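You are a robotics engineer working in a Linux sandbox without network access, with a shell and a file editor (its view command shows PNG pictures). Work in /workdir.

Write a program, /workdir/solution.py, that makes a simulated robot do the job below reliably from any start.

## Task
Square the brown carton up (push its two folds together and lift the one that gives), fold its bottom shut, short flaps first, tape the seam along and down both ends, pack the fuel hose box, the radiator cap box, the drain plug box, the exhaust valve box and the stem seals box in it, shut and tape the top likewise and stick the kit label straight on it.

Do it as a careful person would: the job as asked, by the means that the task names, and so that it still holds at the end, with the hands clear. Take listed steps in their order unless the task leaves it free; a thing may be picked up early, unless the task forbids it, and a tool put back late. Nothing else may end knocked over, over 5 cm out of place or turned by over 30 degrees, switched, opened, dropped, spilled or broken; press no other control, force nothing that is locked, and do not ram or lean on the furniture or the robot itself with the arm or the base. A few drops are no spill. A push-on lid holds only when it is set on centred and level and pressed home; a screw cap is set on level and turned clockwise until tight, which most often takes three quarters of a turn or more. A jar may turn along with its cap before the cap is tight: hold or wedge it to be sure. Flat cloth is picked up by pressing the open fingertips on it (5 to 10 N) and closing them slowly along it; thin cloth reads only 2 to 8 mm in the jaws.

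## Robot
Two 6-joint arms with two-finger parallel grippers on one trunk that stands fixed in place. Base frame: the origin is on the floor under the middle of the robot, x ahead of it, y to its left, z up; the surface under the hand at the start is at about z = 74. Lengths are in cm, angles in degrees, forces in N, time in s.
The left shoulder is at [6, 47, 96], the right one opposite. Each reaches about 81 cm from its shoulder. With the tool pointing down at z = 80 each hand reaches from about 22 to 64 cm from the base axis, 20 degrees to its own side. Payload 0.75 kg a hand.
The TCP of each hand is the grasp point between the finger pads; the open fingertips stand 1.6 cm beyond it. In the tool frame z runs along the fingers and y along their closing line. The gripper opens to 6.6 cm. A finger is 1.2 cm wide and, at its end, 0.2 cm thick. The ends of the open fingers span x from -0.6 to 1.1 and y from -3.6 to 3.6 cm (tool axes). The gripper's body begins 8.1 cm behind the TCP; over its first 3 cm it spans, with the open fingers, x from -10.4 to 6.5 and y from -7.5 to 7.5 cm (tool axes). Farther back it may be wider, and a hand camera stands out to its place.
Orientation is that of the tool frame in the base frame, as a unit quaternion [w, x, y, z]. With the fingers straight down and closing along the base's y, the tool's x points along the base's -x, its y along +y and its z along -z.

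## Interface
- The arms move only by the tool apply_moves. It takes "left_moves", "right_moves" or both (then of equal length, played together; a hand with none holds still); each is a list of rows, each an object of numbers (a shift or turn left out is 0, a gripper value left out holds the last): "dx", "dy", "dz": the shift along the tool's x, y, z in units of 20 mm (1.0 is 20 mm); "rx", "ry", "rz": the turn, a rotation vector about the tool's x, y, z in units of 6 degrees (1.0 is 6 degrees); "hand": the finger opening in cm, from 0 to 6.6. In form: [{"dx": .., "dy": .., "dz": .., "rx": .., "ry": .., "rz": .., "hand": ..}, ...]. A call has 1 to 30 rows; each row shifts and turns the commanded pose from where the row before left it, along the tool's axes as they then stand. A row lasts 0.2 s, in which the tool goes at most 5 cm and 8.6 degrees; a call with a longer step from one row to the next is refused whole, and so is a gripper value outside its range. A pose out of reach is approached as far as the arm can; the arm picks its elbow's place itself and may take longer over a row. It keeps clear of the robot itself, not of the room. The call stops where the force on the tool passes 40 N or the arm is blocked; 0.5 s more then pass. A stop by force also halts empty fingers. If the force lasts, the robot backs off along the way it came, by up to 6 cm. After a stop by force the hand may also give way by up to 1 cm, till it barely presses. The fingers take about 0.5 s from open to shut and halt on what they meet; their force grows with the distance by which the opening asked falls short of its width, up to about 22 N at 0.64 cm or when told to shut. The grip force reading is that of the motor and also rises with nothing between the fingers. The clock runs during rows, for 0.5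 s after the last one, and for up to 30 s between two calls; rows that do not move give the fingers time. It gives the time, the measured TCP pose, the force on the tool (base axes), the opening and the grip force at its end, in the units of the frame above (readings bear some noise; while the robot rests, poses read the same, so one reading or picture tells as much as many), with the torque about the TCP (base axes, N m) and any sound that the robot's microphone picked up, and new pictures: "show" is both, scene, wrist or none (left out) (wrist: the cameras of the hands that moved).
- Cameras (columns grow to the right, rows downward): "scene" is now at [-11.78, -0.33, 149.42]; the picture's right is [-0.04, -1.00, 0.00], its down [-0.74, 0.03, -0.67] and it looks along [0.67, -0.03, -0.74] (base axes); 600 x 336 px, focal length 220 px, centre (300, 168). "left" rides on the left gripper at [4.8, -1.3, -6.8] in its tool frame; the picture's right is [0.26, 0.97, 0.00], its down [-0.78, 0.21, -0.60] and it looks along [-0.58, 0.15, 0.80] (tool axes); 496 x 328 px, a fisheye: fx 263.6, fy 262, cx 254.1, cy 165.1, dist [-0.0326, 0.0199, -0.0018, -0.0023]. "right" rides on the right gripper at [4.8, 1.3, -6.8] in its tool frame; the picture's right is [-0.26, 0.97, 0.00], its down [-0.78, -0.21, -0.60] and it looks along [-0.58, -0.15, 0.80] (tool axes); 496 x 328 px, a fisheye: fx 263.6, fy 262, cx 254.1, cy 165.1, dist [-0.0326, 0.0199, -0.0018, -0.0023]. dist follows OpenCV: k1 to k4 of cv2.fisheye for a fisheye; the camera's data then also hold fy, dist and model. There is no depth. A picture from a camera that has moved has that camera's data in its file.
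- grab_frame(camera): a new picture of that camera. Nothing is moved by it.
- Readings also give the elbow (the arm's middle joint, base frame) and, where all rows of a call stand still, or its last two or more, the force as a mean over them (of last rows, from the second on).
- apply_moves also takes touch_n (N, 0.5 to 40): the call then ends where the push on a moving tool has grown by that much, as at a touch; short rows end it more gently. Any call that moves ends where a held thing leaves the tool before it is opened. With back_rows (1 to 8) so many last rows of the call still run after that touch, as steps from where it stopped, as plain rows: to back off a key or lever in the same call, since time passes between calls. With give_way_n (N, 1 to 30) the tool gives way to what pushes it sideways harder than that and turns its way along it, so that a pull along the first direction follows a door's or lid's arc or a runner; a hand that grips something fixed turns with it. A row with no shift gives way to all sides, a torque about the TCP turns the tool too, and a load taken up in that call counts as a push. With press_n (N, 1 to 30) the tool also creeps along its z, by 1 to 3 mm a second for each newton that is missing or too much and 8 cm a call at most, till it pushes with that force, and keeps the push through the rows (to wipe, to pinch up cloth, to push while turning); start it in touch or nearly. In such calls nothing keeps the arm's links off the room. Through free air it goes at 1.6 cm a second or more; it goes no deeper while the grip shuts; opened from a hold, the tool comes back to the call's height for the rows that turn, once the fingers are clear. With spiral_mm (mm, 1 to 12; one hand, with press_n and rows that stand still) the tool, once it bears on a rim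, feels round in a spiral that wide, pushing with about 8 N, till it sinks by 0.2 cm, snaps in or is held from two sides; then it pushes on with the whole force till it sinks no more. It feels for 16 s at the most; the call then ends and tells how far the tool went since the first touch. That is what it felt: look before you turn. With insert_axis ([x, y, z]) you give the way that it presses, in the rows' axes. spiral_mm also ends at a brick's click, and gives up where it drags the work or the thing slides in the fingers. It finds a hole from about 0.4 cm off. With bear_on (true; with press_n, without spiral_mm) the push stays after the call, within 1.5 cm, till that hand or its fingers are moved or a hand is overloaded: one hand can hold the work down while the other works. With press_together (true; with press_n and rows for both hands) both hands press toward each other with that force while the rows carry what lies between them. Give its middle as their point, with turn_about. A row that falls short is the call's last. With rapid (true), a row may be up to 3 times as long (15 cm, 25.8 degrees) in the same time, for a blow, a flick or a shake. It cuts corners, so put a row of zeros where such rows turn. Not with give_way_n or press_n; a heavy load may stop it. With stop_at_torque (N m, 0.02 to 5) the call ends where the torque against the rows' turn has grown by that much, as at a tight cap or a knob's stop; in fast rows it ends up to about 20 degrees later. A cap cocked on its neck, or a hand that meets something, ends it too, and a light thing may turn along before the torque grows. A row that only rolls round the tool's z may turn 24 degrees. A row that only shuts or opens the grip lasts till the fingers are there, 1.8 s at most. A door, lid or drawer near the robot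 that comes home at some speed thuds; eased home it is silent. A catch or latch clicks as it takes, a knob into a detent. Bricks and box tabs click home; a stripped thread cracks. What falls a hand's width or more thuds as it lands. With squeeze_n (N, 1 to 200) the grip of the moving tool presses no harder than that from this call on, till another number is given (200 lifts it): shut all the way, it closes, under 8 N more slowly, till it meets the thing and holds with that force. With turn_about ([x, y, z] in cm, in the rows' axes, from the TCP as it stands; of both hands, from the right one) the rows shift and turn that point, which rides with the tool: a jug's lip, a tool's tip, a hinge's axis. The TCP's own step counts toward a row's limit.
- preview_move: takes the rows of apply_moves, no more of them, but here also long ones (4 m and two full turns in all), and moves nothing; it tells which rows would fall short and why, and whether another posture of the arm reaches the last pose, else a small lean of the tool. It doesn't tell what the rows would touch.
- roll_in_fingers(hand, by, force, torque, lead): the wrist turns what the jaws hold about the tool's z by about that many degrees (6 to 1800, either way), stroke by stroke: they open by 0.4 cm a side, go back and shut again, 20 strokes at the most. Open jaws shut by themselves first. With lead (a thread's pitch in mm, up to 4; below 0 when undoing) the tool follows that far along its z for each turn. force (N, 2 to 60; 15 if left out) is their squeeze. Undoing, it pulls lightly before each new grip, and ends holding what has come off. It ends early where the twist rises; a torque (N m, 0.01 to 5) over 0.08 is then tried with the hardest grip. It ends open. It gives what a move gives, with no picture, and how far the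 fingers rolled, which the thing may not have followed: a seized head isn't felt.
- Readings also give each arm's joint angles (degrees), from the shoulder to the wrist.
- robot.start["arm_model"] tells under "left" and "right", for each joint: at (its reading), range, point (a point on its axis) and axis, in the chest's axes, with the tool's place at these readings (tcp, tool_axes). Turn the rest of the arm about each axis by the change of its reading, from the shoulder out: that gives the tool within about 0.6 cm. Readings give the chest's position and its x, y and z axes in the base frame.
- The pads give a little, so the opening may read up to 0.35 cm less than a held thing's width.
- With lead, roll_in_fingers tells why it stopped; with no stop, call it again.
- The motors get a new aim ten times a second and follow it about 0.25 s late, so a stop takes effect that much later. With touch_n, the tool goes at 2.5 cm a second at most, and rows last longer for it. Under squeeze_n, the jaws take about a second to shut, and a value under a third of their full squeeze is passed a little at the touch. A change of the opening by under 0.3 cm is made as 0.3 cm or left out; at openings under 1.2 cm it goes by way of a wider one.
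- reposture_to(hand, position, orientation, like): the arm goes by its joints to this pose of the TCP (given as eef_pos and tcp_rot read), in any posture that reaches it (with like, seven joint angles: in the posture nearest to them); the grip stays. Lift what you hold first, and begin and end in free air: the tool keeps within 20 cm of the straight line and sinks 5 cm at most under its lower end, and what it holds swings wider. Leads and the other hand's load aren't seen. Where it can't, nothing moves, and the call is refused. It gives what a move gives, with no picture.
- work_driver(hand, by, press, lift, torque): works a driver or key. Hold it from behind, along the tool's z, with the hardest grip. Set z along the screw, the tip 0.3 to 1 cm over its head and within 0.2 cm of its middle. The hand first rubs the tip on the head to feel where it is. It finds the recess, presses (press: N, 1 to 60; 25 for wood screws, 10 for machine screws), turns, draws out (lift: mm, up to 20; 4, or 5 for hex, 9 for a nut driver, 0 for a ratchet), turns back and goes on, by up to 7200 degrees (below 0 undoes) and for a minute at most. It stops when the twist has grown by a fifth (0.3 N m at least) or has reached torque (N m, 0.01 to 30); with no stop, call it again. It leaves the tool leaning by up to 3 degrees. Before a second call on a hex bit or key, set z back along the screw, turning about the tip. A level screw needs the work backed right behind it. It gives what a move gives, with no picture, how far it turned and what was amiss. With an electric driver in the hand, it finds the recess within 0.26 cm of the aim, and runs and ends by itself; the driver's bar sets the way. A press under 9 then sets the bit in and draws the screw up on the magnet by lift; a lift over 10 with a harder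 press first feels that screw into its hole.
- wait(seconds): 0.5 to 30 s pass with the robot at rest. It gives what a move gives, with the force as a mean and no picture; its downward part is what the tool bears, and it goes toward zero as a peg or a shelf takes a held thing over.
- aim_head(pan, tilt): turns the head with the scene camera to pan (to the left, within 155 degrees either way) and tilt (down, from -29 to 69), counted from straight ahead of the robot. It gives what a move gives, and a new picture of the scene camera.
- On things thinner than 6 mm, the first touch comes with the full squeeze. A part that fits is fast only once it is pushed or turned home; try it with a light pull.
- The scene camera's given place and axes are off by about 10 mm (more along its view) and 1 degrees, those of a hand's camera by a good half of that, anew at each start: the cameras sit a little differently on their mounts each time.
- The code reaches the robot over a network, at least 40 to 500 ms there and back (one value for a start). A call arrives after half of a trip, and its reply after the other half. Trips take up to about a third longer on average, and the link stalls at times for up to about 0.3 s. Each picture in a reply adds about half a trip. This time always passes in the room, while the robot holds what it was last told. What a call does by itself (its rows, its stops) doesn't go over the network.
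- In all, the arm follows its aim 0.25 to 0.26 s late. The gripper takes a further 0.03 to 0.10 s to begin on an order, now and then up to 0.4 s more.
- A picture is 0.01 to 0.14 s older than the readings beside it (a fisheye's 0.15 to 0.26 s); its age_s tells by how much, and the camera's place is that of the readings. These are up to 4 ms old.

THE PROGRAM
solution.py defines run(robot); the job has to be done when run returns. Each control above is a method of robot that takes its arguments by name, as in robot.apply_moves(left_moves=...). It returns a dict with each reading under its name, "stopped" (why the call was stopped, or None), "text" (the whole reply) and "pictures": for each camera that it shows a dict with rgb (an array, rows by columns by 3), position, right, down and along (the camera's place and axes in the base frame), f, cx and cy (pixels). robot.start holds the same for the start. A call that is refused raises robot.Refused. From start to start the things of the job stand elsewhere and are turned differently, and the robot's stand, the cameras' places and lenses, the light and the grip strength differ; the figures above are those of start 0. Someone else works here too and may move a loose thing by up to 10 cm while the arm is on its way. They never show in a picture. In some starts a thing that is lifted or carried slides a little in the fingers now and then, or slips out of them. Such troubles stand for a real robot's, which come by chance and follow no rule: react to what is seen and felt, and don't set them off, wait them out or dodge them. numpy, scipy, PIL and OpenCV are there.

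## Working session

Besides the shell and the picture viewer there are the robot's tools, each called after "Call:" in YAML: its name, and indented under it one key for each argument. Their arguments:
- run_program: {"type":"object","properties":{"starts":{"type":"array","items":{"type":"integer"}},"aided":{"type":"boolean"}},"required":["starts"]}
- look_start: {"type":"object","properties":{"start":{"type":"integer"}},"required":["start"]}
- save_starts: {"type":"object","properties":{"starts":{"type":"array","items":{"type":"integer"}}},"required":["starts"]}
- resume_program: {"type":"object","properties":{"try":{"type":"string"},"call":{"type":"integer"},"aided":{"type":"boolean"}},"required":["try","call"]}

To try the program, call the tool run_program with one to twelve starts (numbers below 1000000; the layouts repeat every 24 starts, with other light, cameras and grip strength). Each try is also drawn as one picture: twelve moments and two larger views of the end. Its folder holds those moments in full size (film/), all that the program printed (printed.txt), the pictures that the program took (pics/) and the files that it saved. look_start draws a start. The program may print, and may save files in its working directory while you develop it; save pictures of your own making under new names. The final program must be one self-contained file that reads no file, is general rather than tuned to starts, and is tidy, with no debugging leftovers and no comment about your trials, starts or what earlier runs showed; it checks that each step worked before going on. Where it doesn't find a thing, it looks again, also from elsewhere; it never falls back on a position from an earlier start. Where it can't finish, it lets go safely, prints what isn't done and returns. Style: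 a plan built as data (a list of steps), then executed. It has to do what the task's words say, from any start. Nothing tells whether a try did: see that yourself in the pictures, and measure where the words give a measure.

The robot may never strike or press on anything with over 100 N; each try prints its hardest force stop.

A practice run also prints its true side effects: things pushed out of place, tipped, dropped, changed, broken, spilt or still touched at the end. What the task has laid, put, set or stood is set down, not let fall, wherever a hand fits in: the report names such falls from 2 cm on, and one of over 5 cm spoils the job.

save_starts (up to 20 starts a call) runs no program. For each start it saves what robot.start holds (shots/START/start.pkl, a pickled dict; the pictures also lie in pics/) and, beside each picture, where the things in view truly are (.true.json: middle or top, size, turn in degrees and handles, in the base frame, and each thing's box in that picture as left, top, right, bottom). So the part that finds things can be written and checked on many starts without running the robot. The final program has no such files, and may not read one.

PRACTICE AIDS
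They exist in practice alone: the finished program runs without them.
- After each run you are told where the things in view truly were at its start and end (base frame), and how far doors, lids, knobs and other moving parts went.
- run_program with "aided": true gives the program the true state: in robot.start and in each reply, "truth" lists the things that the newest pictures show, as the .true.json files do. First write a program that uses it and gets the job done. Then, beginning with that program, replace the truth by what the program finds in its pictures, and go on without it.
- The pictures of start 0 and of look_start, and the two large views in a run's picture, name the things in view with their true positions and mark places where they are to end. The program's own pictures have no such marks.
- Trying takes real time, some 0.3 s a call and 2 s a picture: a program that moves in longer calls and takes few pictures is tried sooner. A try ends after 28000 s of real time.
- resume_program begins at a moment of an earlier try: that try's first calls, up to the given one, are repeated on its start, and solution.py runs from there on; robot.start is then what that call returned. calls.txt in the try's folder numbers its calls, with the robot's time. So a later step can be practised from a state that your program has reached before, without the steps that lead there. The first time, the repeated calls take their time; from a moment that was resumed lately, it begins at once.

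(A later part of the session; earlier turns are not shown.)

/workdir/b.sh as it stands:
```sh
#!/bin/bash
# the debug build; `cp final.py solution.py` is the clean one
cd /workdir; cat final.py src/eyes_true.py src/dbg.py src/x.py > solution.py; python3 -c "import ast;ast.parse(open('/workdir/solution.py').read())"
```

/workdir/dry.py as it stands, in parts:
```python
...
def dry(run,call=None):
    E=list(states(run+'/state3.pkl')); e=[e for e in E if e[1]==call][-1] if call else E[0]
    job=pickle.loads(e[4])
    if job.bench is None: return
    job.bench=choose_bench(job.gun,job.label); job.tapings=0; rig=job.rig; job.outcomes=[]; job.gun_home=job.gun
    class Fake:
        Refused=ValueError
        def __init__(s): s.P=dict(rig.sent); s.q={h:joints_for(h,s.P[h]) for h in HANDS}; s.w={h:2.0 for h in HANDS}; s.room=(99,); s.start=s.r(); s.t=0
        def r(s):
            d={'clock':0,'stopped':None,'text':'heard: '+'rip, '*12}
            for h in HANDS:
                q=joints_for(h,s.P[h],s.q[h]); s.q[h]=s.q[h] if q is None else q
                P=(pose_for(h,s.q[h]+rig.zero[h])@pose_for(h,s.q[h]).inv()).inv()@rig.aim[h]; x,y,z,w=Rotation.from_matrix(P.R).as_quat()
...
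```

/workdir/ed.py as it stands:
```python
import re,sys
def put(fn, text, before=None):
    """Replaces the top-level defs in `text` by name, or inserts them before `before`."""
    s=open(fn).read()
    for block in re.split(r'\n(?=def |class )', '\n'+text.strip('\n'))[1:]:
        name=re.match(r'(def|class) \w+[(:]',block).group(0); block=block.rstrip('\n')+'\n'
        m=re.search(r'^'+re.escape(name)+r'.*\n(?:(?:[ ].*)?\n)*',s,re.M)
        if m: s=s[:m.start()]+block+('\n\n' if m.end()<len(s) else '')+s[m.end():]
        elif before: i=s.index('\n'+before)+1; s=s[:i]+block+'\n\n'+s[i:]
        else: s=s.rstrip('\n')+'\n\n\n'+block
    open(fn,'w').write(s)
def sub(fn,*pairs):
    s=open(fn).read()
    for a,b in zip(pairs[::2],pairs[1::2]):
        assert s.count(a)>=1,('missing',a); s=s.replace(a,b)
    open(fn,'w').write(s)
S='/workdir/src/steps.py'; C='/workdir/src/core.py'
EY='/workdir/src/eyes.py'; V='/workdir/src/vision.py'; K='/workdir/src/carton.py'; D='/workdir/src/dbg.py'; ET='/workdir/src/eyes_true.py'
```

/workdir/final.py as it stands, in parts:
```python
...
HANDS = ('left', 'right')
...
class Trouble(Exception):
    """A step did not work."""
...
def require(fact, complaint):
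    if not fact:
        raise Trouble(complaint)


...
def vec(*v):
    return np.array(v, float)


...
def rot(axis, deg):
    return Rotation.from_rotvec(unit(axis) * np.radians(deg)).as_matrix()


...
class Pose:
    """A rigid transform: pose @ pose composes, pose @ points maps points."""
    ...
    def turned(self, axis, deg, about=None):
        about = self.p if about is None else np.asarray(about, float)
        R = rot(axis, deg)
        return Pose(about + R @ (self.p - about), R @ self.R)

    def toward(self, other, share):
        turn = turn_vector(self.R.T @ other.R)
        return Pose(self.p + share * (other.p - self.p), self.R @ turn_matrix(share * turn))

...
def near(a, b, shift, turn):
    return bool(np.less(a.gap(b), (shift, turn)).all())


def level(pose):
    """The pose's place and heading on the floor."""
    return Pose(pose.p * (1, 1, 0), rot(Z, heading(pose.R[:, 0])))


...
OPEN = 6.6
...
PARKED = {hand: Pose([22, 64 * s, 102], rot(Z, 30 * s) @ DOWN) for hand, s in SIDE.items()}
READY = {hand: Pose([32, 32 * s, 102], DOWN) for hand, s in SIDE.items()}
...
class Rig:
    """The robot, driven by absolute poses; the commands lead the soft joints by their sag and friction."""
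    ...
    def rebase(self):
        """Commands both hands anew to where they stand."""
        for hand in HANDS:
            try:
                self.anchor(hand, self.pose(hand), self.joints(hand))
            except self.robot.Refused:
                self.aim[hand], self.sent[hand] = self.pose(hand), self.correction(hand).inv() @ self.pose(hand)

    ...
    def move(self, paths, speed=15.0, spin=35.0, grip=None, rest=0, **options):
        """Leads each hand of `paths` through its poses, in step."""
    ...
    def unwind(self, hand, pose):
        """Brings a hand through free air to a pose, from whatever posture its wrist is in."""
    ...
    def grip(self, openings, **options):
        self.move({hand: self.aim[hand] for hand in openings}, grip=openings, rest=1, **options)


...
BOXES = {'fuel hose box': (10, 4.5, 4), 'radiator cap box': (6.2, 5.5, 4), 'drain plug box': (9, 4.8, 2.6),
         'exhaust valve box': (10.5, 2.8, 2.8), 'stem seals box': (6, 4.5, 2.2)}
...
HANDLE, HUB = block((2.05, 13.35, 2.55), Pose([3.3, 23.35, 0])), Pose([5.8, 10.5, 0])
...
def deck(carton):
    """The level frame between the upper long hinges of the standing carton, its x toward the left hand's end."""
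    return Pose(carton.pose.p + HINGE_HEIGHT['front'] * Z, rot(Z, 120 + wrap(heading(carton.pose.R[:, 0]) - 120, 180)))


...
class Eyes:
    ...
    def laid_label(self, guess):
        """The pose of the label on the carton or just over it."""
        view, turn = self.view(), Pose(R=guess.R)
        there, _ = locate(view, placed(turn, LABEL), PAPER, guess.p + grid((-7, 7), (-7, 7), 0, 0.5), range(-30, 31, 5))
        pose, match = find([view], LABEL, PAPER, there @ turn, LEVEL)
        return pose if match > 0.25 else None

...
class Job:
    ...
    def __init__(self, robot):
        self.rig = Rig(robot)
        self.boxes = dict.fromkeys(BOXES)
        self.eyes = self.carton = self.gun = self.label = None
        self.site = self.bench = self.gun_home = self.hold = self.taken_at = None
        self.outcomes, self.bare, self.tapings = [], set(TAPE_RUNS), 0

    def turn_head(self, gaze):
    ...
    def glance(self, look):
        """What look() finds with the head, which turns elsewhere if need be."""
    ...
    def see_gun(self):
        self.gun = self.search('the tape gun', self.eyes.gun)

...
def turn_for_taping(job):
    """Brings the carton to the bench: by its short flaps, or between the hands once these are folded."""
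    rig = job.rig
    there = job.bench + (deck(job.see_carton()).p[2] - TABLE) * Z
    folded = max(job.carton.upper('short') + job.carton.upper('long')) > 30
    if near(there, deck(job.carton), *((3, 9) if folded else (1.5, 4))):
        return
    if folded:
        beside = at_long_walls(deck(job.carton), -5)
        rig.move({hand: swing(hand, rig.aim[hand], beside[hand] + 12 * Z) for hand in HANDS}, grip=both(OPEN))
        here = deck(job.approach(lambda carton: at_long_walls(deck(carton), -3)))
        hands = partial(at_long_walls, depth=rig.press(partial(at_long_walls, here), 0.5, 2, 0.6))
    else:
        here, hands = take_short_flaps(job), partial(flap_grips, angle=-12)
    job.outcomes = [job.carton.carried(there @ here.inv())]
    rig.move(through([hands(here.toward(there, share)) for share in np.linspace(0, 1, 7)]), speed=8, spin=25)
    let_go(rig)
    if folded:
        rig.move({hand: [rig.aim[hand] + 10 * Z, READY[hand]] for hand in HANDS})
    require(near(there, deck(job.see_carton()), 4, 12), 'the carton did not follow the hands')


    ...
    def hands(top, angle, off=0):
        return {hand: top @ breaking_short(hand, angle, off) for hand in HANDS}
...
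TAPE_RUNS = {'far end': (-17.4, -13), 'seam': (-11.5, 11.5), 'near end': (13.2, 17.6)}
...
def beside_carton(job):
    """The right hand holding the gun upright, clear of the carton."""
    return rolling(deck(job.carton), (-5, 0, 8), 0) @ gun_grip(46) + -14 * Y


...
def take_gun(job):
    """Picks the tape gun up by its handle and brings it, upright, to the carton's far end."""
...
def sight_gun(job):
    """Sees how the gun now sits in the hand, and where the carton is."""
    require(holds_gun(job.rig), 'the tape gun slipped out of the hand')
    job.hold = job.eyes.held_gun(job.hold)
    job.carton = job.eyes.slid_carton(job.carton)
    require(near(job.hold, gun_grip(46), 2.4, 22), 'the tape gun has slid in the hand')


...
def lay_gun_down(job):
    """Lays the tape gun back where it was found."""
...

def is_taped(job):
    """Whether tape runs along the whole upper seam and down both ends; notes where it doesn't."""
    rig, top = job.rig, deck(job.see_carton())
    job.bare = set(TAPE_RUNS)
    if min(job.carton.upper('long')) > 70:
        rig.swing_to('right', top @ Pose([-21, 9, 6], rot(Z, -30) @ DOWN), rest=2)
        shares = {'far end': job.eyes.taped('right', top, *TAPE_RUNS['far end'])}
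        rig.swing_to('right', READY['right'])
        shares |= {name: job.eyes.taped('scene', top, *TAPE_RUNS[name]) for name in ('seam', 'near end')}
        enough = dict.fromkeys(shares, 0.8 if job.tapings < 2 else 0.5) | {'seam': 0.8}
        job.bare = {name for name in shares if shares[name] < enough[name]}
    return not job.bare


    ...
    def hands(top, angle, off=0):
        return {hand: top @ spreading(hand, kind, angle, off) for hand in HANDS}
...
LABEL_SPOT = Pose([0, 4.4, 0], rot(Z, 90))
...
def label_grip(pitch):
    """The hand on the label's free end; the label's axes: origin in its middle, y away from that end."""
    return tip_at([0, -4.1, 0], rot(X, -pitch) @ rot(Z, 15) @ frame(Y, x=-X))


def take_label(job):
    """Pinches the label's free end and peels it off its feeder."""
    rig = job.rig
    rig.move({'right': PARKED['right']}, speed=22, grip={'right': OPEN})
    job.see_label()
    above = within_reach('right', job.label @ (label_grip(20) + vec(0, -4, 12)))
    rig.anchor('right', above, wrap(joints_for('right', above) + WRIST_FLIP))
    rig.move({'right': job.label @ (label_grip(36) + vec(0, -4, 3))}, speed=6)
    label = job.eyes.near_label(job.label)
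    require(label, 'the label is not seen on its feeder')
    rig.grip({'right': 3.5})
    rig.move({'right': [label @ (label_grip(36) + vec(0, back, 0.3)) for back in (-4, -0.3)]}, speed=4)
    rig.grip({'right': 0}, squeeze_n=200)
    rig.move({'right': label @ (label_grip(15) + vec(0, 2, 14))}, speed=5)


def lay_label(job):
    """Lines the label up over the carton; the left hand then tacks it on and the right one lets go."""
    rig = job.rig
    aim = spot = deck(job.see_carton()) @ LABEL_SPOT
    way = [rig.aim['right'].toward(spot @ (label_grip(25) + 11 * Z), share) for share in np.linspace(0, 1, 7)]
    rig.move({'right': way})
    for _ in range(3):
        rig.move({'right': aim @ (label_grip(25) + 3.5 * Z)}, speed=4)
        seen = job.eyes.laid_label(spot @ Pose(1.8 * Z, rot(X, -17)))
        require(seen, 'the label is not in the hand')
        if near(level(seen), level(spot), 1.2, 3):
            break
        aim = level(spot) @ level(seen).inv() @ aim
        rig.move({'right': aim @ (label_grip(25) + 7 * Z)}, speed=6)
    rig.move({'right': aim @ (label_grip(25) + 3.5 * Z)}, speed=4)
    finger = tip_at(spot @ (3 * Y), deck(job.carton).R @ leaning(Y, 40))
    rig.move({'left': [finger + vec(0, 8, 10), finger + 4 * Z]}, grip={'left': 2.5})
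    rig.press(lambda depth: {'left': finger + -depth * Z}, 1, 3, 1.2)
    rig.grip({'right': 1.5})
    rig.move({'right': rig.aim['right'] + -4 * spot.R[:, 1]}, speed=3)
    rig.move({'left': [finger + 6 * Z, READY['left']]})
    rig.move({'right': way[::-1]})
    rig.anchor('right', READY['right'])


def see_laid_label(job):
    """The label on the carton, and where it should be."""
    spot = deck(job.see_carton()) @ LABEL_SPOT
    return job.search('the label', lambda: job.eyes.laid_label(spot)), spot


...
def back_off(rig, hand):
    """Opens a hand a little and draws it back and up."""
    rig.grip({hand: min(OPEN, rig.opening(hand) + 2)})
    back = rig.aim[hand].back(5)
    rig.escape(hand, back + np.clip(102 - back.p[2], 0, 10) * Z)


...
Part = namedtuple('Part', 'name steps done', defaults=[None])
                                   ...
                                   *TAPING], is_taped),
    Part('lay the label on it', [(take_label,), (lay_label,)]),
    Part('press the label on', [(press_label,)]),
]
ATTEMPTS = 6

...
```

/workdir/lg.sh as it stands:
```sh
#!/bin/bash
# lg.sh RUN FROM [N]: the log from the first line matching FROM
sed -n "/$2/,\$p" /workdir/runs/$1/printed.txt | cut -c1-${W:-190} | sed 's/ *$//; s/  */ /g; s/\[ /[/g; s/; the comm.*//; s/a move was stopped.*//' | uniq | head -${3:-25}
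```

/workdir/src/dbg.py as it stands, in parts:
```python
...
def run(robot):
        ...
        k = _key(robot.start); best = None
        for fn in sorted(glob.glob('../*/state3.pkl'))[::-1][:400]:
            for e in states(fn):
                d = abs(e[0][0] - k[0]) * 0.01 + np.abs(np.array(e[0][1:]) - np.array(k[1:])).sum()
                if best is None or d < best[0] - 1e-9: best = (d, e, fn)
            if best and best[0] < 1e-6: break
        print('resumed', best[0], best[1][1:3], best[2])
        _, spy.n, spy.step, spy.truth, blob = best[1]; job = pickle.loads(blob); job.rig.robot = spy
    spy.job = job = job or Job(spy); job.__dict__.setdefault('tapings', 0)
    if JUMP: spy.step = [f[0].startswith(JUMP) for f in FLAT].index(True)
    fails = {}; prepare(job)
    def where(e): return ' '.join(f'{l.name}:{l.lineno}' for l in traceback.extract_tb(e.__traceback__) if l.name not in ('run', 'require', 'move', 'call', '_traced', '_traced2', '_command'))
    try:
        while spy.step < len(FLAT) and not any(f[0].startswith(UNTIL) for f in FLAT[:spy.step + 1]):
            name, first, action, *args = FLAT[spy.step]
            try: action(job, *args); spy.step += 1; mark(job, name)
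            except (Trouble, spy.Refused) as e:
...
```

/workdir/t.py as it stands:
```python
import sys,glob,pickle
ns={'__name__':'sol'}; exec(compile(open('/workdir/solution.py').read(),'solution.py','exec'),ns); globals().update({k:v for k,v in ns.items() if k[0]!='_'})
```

```bash
cd /workdir && echo "F='/workdir/final.py'" >> ed.py && python3 - <<'EOF'
from ed import *
put(F,'''
def gun_is_home(job):
    job.see_gun()
    return near(job.gun @ HUB, job.gun_home @ HUB, 3.5, 15)


def put_gun_back(job):
    """Returns the tape gun to its place if it came to lie elsewhere."""
    rig = job.rig
    if not gun_is_home(job):
        take_gun(job)
        rig.move({'right': [rig.aim['right'] + 6 * Z, beside_carton(job)]})
        sight_gun(job)
        lay_gun_down(job)
        require(gun_is_home(job), 'the tape gun is not in its place')
''','def is_taped')
put(F,'''
def is_labelled(job):
    return bool(job.glance(lambda: job.eyes.laid_label(deck(job.carton) @ LABEL_SPOT)))
''','def see_laid_label')
sub(F,"seen = job.eyes.laid_label(spot @ Pose(1.8 * Z, rot(X, -17)))","seen = job.glance(lambda: job.eyes.laid_label(spot @ Pose(1.8 * Z, rot(X, -17))))",
"[(take_label,), (lay_label,)]),","[(take_label,), (lay_label,)], is_labelled),",
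"[(press_label,)]),\n","[(press_label,)]),\n    Part('put the tape gun back', [(put_gun_back,)]),\n")
EOF
cat > src/x.py <<'EOF'
def prepare(job): job.gun_home = job.gun_home.turned(Z, -12) + vec(0, -8, 0)
EOF
./b.sh; ./dry.py 131 2>&1 | tail -5 | cut -c1-200; grep '^@' runs/131_start2056/printed.txt | tail -5
```

```text
dry ok _start2027 1028 39216.873 149
dry ok _start2030 1042 37502.126 140
3 true_up 2 left true_up:1363 [71.0, 14.0, 81.0, -11.0, 82.0, 173.0]
dry ok _start2056 1099 40819.169 149
dry ok _start2063 1104 41110.566 140
@564 t1241 10 lay_gun_down
@570 t1255 10 check_tape
@579 t1275 11 take_label
@591 t1308 11 lay_label
@605 t1328 12 press_label
```

```bash
cd /workdir && cat > src/x.py <<'EOF'
def prepare(job): job.gun_home = job.gun_home.turned(Z, 8) + vec(0, -7, 0)
_press = Rig.press; ONCE = [1]
def _pressed(s, *a):
    if ONCE and 'dry' not in sys.argv[0] and traceback.extract_stack()[-2].name == 'lay_label': ONCE.clear(); raise Trouble('injected')
    return _press(s, *a)
Rig.press = _pressed
EOF
./b.sh; ./dry.py 131_start2056 2>&1 | tail -5 | cut -c1-200
```

```text
3 true_up 2 left true_up:1363 [71.0, 14.0, 81.0, -11.0, 82.0, 173.0]
dry ok _start2056 1099 40819.169 149
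```

Call:
resume_program:
  try: "131_start2056"
  call: 579
  aided: true

```text
start 2056: the program ran to its end; ended at 1502 s after 125 calls; force stops 0; side effects: kit label is still touched; picture: runs/132_start2056/film.png
truly, at the start (base frame, cm): brown carton middle [46.1, 13.0, 74.2], turned -82.0 degrees; fuel hose box middle [61.7, 32.5, 76.0], turned -132.0 degrees; brown carton inside top [41.7, 12.3, 82.8], turned -82.0 degrees; radiator cap box middle [50.1, 36.3, 76.0], turned 50.0 degrees; drain plug box middle [35.1, 42.2, 75.3], turned 53.0 degrees; exhaust valve box middle [66.1, 18.0, 75.4], turned 93.0 degrees; stem seals box middle [60.7, 49.8, 75.1], turned -5.0 degrees; kit label middle [46.5, -22.8, 81.5], turned -85.0 degrees; brown carton back bottom flap middle [39.1, -5.2, 75.2], turned to 0.0 degrees (shut 90.0, open 0.0); brown carton back wall middle [48.4, -3.9, 75.2], turned to 178.0 degrees (shut 90.0, open 0.0); brown carton front bottom flap middle [36.8, 11.7, 74.2], turned to 0.0 degrees (shut 90.0, open 0.0); brown carton left bottom flap middle [36.7, 15.2, 74.9], turned to 0.0 degrees (shut 90.0, open 0.0); brown carton left wall middle [45.6, 16.4, 74.9], turned to 2.0 degrees (shut 90.0, open 0.0); brown carton back top flap middle [57.7, -2.6, 75.2], turned to 0.0 degrees (shut 90.0, open 0.0); label feeder middle [49.1, -22.6, 77.7], turned -85.0 degrees; brown carton front top flap middle [55.4, 14.3, 74.2], turned to 0.0 degrees (shut 90.0, open 0.0)
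truly, at the end (base frame, cm): brown carton middle [40.5, 6.5, 79.2], turned -30.0 degrees; fuel hose box middle [34.7, -1.5, 76.5], turned -120.0 degrees; brown carton inside top [36.1, -1.0, 74.8], turned -30.0 degrees; radiator cap box middle [29.3, 1.9, 79.3], turned 60.0 degrees; drain plug box middle [29.5, 1.9, 76.0], turned 60.0 degrees; exhaust valve box middle [38.6, -3.5, 76.0], turned 60.0 degrees; stem seals box middle [35.1, -1.4, 79.6], turned 60.0 degrees; kit label middle [32.2, -34.9, 101.2], turned 0.0 degrees; red tape gun middle [35.6, -37.2, 76.9], turned 92.0 degrees; brown carton back top flap middle [34.4, -5.0, 84.3], turned to 90.0 degrees (shut 90.0, open 0.0); label feeder middle [49.1, -22.6, 77.7], turned -85.0 degrees; brown carton back wall middle [32.2, -8.8, 79.2], turned to 92.1 degrees (shut 90.0, open 0.0); brown carton left top flap middle [29.6, 3.0, 83.9], turned to 90.0 degrees (shut 90.0, open 0.0); brown carton front top flap middle [38.3, 2.8, 84.3], turned to 90.2 degrees (shut 90.0, open 0.0); brown carton left wall middle [25.8, 5.0, 79.2], turned to 87.9 degrees (shut 90.0, open 0.0); brown carton back bottom flap middle [34.4, -5.0, 74.2], turned to 90.0 degrees (shut 90.0, open 0.0)
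truly, parts that move: brown carton back bottom flap turns from 90 (shut) to 0 (open) degrees: 0 at the start, -4.6 to 90.5 on the way, 90 at the end; brown carton back wall turns from 90 (shut) to 0 (open) degrees: 178 at the start, 65.4 to 178 on the way, 92.1 at the end; brown carton front bottom flap turns from 90 (shut) to 0 (open) degrees: 0 at the start, -1.5 to 90.6 on the way, 90 at the end; brown carton left bottom flap turns from 90 (shut) to 0 (open) degrees: 0 at the start, -9.6 to 167.4 on the way, 89.7 at the end; brown carton left wall turns from 90 (shut) to 0 (open) degrees: 2 at the start, 2 to 114.6 on the way, 87.9 at the end; brown carton back top flap turns from 90 (shut) to 0 (open) degrees: 0 at the start, -60 to 90.4 on the way, 90 at the end; brown carton front top flap turns from 90 (shut) to 0 (open) degrees: 0 at the start, -61.4 to 90.3 on the way, 90.2 at the end; brown carton left top flap turns from 90 (shut) to 0 (open) degrees: 0 at the start, -68 to 97.8 on the way, 90 at the end
```

```bash
cd /workdir && ./lg.sh 132_start2056 resumed 40
```

```text
resumed 0.10999999999999588 (579, 40) ../131_start2056/state3.pkl
 T: p [36.3 -1.1 79.2] yaw 150 tilt 0 sq 88 B[f90 b90] T[f90 b90 l90]
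 EYE laid_label [0.7 -0.3 -0.4 -1.9] 1.0
label off [-0.1 -0.5 0.2] 1 1.0
TROUBLE lay_label:1883 _pressed:2248 injected
 T: p [36.3 -1.1 79.2] yaw 150 tilt 0 sq 88 B[b90] T[f90 b90 l90]
 EYE laid_label None 1.0
label off [24.4 11.9 11.6] 112 1.0
 EYE laid_label None 1.0
label off [24.5 11.8 11.6] 115 1.0
 EYE laid_label None 1.0
label off [24.5 11.8 11.6] 120 1.0
@602 t1324 withdrawn
 EYE label None 1.0
TROUBLE take_label:1854 see_label:992 search:965 the label cannot be seen
 T: p [36.3 -1.1 79.2] yaw 150 tilt 0 sq 88 B[b90] T[f90 b90 l90]
 EYE laid_label None 1.0
label off [26.9 12.7 11.9] 107 1.0
 EYE laid_label None 1.0
label off [26.9 12.6 11.9] 107 1.0
 EYE laid_label None 1.0
label off [26.9 12.6 11.9] 107 1.0
@626 t1366 withdrawn
 EYE label None 1.0
TROUBLE take_label:1854 see_label:992 search:965 the label cannot be seen
 T: p [36.3 -1.1 79.2] yaw 150 tilt 0 sq 88 B[b90] T[f90 b90 l90]
 EYE laid_label None 1.0
label off [26.9 12.9 11.9] 113 1.0
 EYE laid_label None 1.0
label off [26.9 12.9 11.9] 108 1.0
 EYE laid_label None 1.0
label off [26.9 12.9 11.9] 114 1.0
@650 t1408 withdrawn
 EYE label None 1.0
TROUBLE take_label:1854 see_label:992 search:965 the label cannot be seen
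 T: p [36.3 -1.1 79.2] yaw 150 tilt 0 sq 88 B[b90] T[f90 b90 l90]
 EYE laid_label None 1.0
label off [26.9 12.9 12. ] 110 1.0
 EYE laid_label None 1.0
label off [26.9 12.9 12. ] 109 1.0
```

```bash
cd /workdir && python3 - <<'EOF'
from ed import *
put(F,'''
def straight(start, goal):
    """Poses on the direct way from start to goal."""
    return [start.toward(goal, share) for share in np.linspace(0, 1, 7)]
''','def level')
put(F,'''
def over_feeder(label):
    return label @ (label_grip(15) + vec(0, 2, 14))
''','def take_label')
sub(F,"[hands(here.toward(there, share)) for share in np.linspace(0, 1, 7)]","[hands(top) for top in straight(here, there)]",
"[rig.aim['right'].toward(spot @ (label_grip(25) + 11 * Z), share) for share in np.linspace(0, 1, 7)]","straight(rig.aim['right'], spot @ (label_grip(25) + 11 * Z))",
"""    rig = job.rig
    rig.move({'right': PARKED['right']}, speed=22, grip={'right': OPEN})
""","""    rig = job.rig
    if job.has_label:
        return
    rig.move({'right': PARKED['right']}, speed=22, grip={'right': OPEN})
""","""    rig.move({'right': label @ (label_grip(15) + vec(0, 2, 14))}, speed=5)
""","""    job.has_label = True
    rig.move({'right': over_feeder(label)}, speed=5)
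""","""        require(seen, 'the label is not in the hand')
""","""        job.has_label = bool(seen)
        require(seen, 'the label is not in the hand')
""","""    rig.grip({'right': 1.5})
""","""    job.has_label = False
    rig.grip({'right': 1.5})
""","""        self.site = self.bench = self.gun_home = self.hold = self.taken_at = None
        self.outcomes, self.bare, self.tapings = [], set(TAPE_RUNS), 0
""","""        self.site = self.bench = self.gun_home = None
        self.outcomes = []                  # how the carton may have come out of its last handling
        self.taken_at = None                # where the left hand took the box that it holds
        self.hold = None                    # the right hand's pose in the axes of the gun that it holds
        self.has_label = False
        self.bare = set(TAPE_RUNS)          # the stretches of the upper seam that lack tape
        self.tapings = 0                    # how often that seam has been taped
""","""        self.boxes = dict.fromkeys(BOXES)
""","""        self.boxes = dict.fromkeys(BOXES)   # the poses of those not yet packed
""","""    for hand in HANDS:
        back_off(rig, hand)
    for hand in HANDS:
        rig.unwind(hand, READY[hand])
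""","""    empty = ['left'] if job.has_label else HANDS
    for hand in empty:
        back_off(rig, hand)
    for hand in empty:
        rig.unwind(hand, READY[hand])
    if job.has_label:
        rig.move({'right': straight(rig.aim['right'] + 6 * Z, over_feeder(job.label))})
""")
EOF
sed -i "s/job.__dict__.setdefault('tapings', 0)/job.__dict__.setdefault('has_label', False)/" src/dbg.py; sed -i 's/job.tapings=0;/job.tapings=0; job.has_label=False;/' dry.py
./b.sh; ./dry.py 131_start2056 2>&1 | tail -5 | cut -c1-200
```

```text
3 true_up 2 left true_up:1373 [71.0, 14.0, 81.0, -11.0, 82.0, 173.0]
dry ok _start2056 1099 40819.169 149
```

Call:
resume_program:
  try: "131_start2056"
  call: 579
  aided: true

```text
start 2056: the program ran to its end; ended at 1433 s after 69 calls; force stops 0; side effects: none; picture: runs/133_start2056/film.png
truly, at the start (base frame, cm): brown carton middle [46.1, 13.0, 74.2], turned -82.0 degrees; fuel hose box middle [61.7, 32.5, 76.0], turned -132.0 degrees; brown carton inside top [41.7, 12.3, 82.8], turned -82.0 degrees; radiator cap box middle [50.1, 36.3, 76.0], turned 50.0 degrees; drain plug box middle [35.1, 42.2, 75.3], turned 53.0 degrees; exhaust valve box middle [66.1, 18.0, 75.4], turned 93.0 degrees; stem seals box middle [60.7, 49.8, 75.1], turned -5.0 degrees; kit label middle [46.5, -22.8, 81.5], turned -85.0 degrees; brown carton back bottom flap middle [39.1, -5.2, 75.2], turned to 0.0 degrees (shut 90.0, open 0.0); brown carton back wall middle [48.4, -3.9, 75.2], turned to 178.0 degrees (shut 90.0, open 0.0); brown carton front bottom flap middle [36.8, 11.7, 74.2], turned to 0.0 degrees (shut 90.0, open 0.0); brown carton left bottom flap middle [36.7, 15.2, 74.9], turned to 0.0 degrees (shut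 90.0, open 0.0); brown carton left wall middle [45.6, 16.4, 74.9], turned to 2.0 degrees (shut 90.0, open 0.0); brown carton back top flap middle [57.7, -2.6, 75.2], turned to 0.0 degrees (shut 90.0, open 0.0); label feeder middle [49.1, -22.6, 77.7], turned -85.0 degrees; brown carton front top flap middle [55.4, 14.3, 74.2], turned to 0.0 degrees (shut 90.0, open 0.0)
truly, at the end (base frame, cm): brown carton middle [40.5, 6.5, 79.2], turned -30.0 degrees; kit label middle [33.9, -4.6, 84.5], turned -119.0 degrees; red tape gun middle [37.5, -44.7, 76.9], turned 100.0 degrees; label feeder middle [49.1, -22.6, 77.7], turned -85.0 degrees; brown carton back top flap middle [34.4, -5.0, 84.3], turned to 90.0 degrees (shut 90.0, open 0.0); brown carton back wall middle [32.2, -8.8, 79.2], turned to 92.1 degrees (shut 90.0, open 0.0); brown carton left top flap middle [29.6, 3.0, 83.9], turned to 89.9 degrees (shut 90.0, open 0.0); brown carton front top flap middle [38.3, 2.8, 84.3], turned to 90.2 degrees (shut 90.0, open 0.0); brown carton left wall middle [25.8, 5.0, 79.2], turned to 87.9 degrees (shut 90.0, open 0.0); brown carton right wall middle [46.9, -7.3, 79.2], turned to 87.9 degrees (shut 90.0, open 0.0)
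truly, parts that move: brown carton back bottom flap turns from 90 (shut) to 0 (open) degrees: 0 at the start, 0 to 90 on the way, 90 at the end; brown carton back wall turns from 90 (shut) to 0 (open) degrees: 178 at the start, 92.1 to 178 on the way, 92.1 at the end; brown carton front bottom flap turns from 90 (shut) to 0 (open) degrees: 0 at the start, 0 to 0 on the way, 0 at the end; brown carton left bottom flap turns from 90 (shut) to 0 (open) degrees: 0 at the start, 0 to 0 on the way, 0 at the end; brown carton left wall turns from 90 (shut) to 0 (open) degrees: 2 at the start, 2 to 87.9 on the way, 87.9 at the end; brown carton back top flap turns from 90 (shut) to 0 (open) degrees: 0 at the start, 0 to 90 on the way, 90 at the end; brown carton front top flap turns from 90 (shut) to 0 (open) degrees: 0 at the start, 0 to 90.3 on the way, 90.2 at the end; brown carton right top flap turns from 90 (shut) to 0 (open) degrees: 95.7 at the start, 95.7 to 95.7 on the way, 95.7 at the end
```

```bash
cd /workdir && ./lg.sh 133_start2056 resumed 30
```

```text
resumed 0.10999999999999588 (579, 40) ../131_start2056/state3.pkl
 T: p [36.3 -1.1 79.2] yaw 150 tilt 0 sq 88 B[b90] T[f90 r96 b90 l90]
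 EYE laid_label [0.7 -0.3 -0.4 -2.1] 1.0
label off [-0.1 -0.5 0.2] 1 1.0
TROUBLE lay_label:1901 _pressed:2270 injected
 T: p [36.3 -1.1 79.2] yaw 150 tilt 0 sq 88 B[b90] T[f90 r96 b90 l90]
 EYE laid_label None 1.0
label off [7.9 20.7 9.3] 35 1.0
 EYE laid_label None 1.0
label off [7.9 20.7 9.3] 35 1.0
 EYE laid_label None 1.0
label off [7.9 20.7 9.3] 35 1.0
@600 t1319 withdrawn
@600 t1319 11 take_label
 T: p [36.3 -1.1 79.2] yaw 150 tilt 0 sq 88 B[b90] T[f90 r96 b90 l90]
 EYE laid_label [0.7 -0.4 -0.3 -1.3] 1.0
label off [-0.3 -0.5 0.1] 1 1.0
@612 t1352 11 lay_label
 T: p [36.3 -1.2 79.2] yaw 150 tilt 0 sq 88 B[b90] T[f90 r96 b90 l90]
 EYE laid_label [0.7 -0.3 -0.2 -0.5] 1.0
label off [-0.2 -1. 0.2] 1 1.0
 T: p [36.3 -1.1 79.2] yaw 150 tilt 0 sq 88 B[b90] T[f90 r96 b90 l90]
 EYE laid_label [0.8 -0.3 -0.2 -0.4] 1.0
label off [-0.2 -1. 0.2] 1 1.0
@626 t1373 12 press_label
@648 t1433 13 put_gun_back
DONE
END call 648
```

```bash
cd /workdir && echo > src/x.py && cp final.py solution.py && cp final.py src_131/final_134.py && python3 -c "import solution; print(len(solution.PLAN))" && rm -rf __pycache__ && df -h . | tail -1 && du -sh runs
```

```text
14
/dev/vda        252G  8.1G   74G  10% /
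6.4G	runs
```

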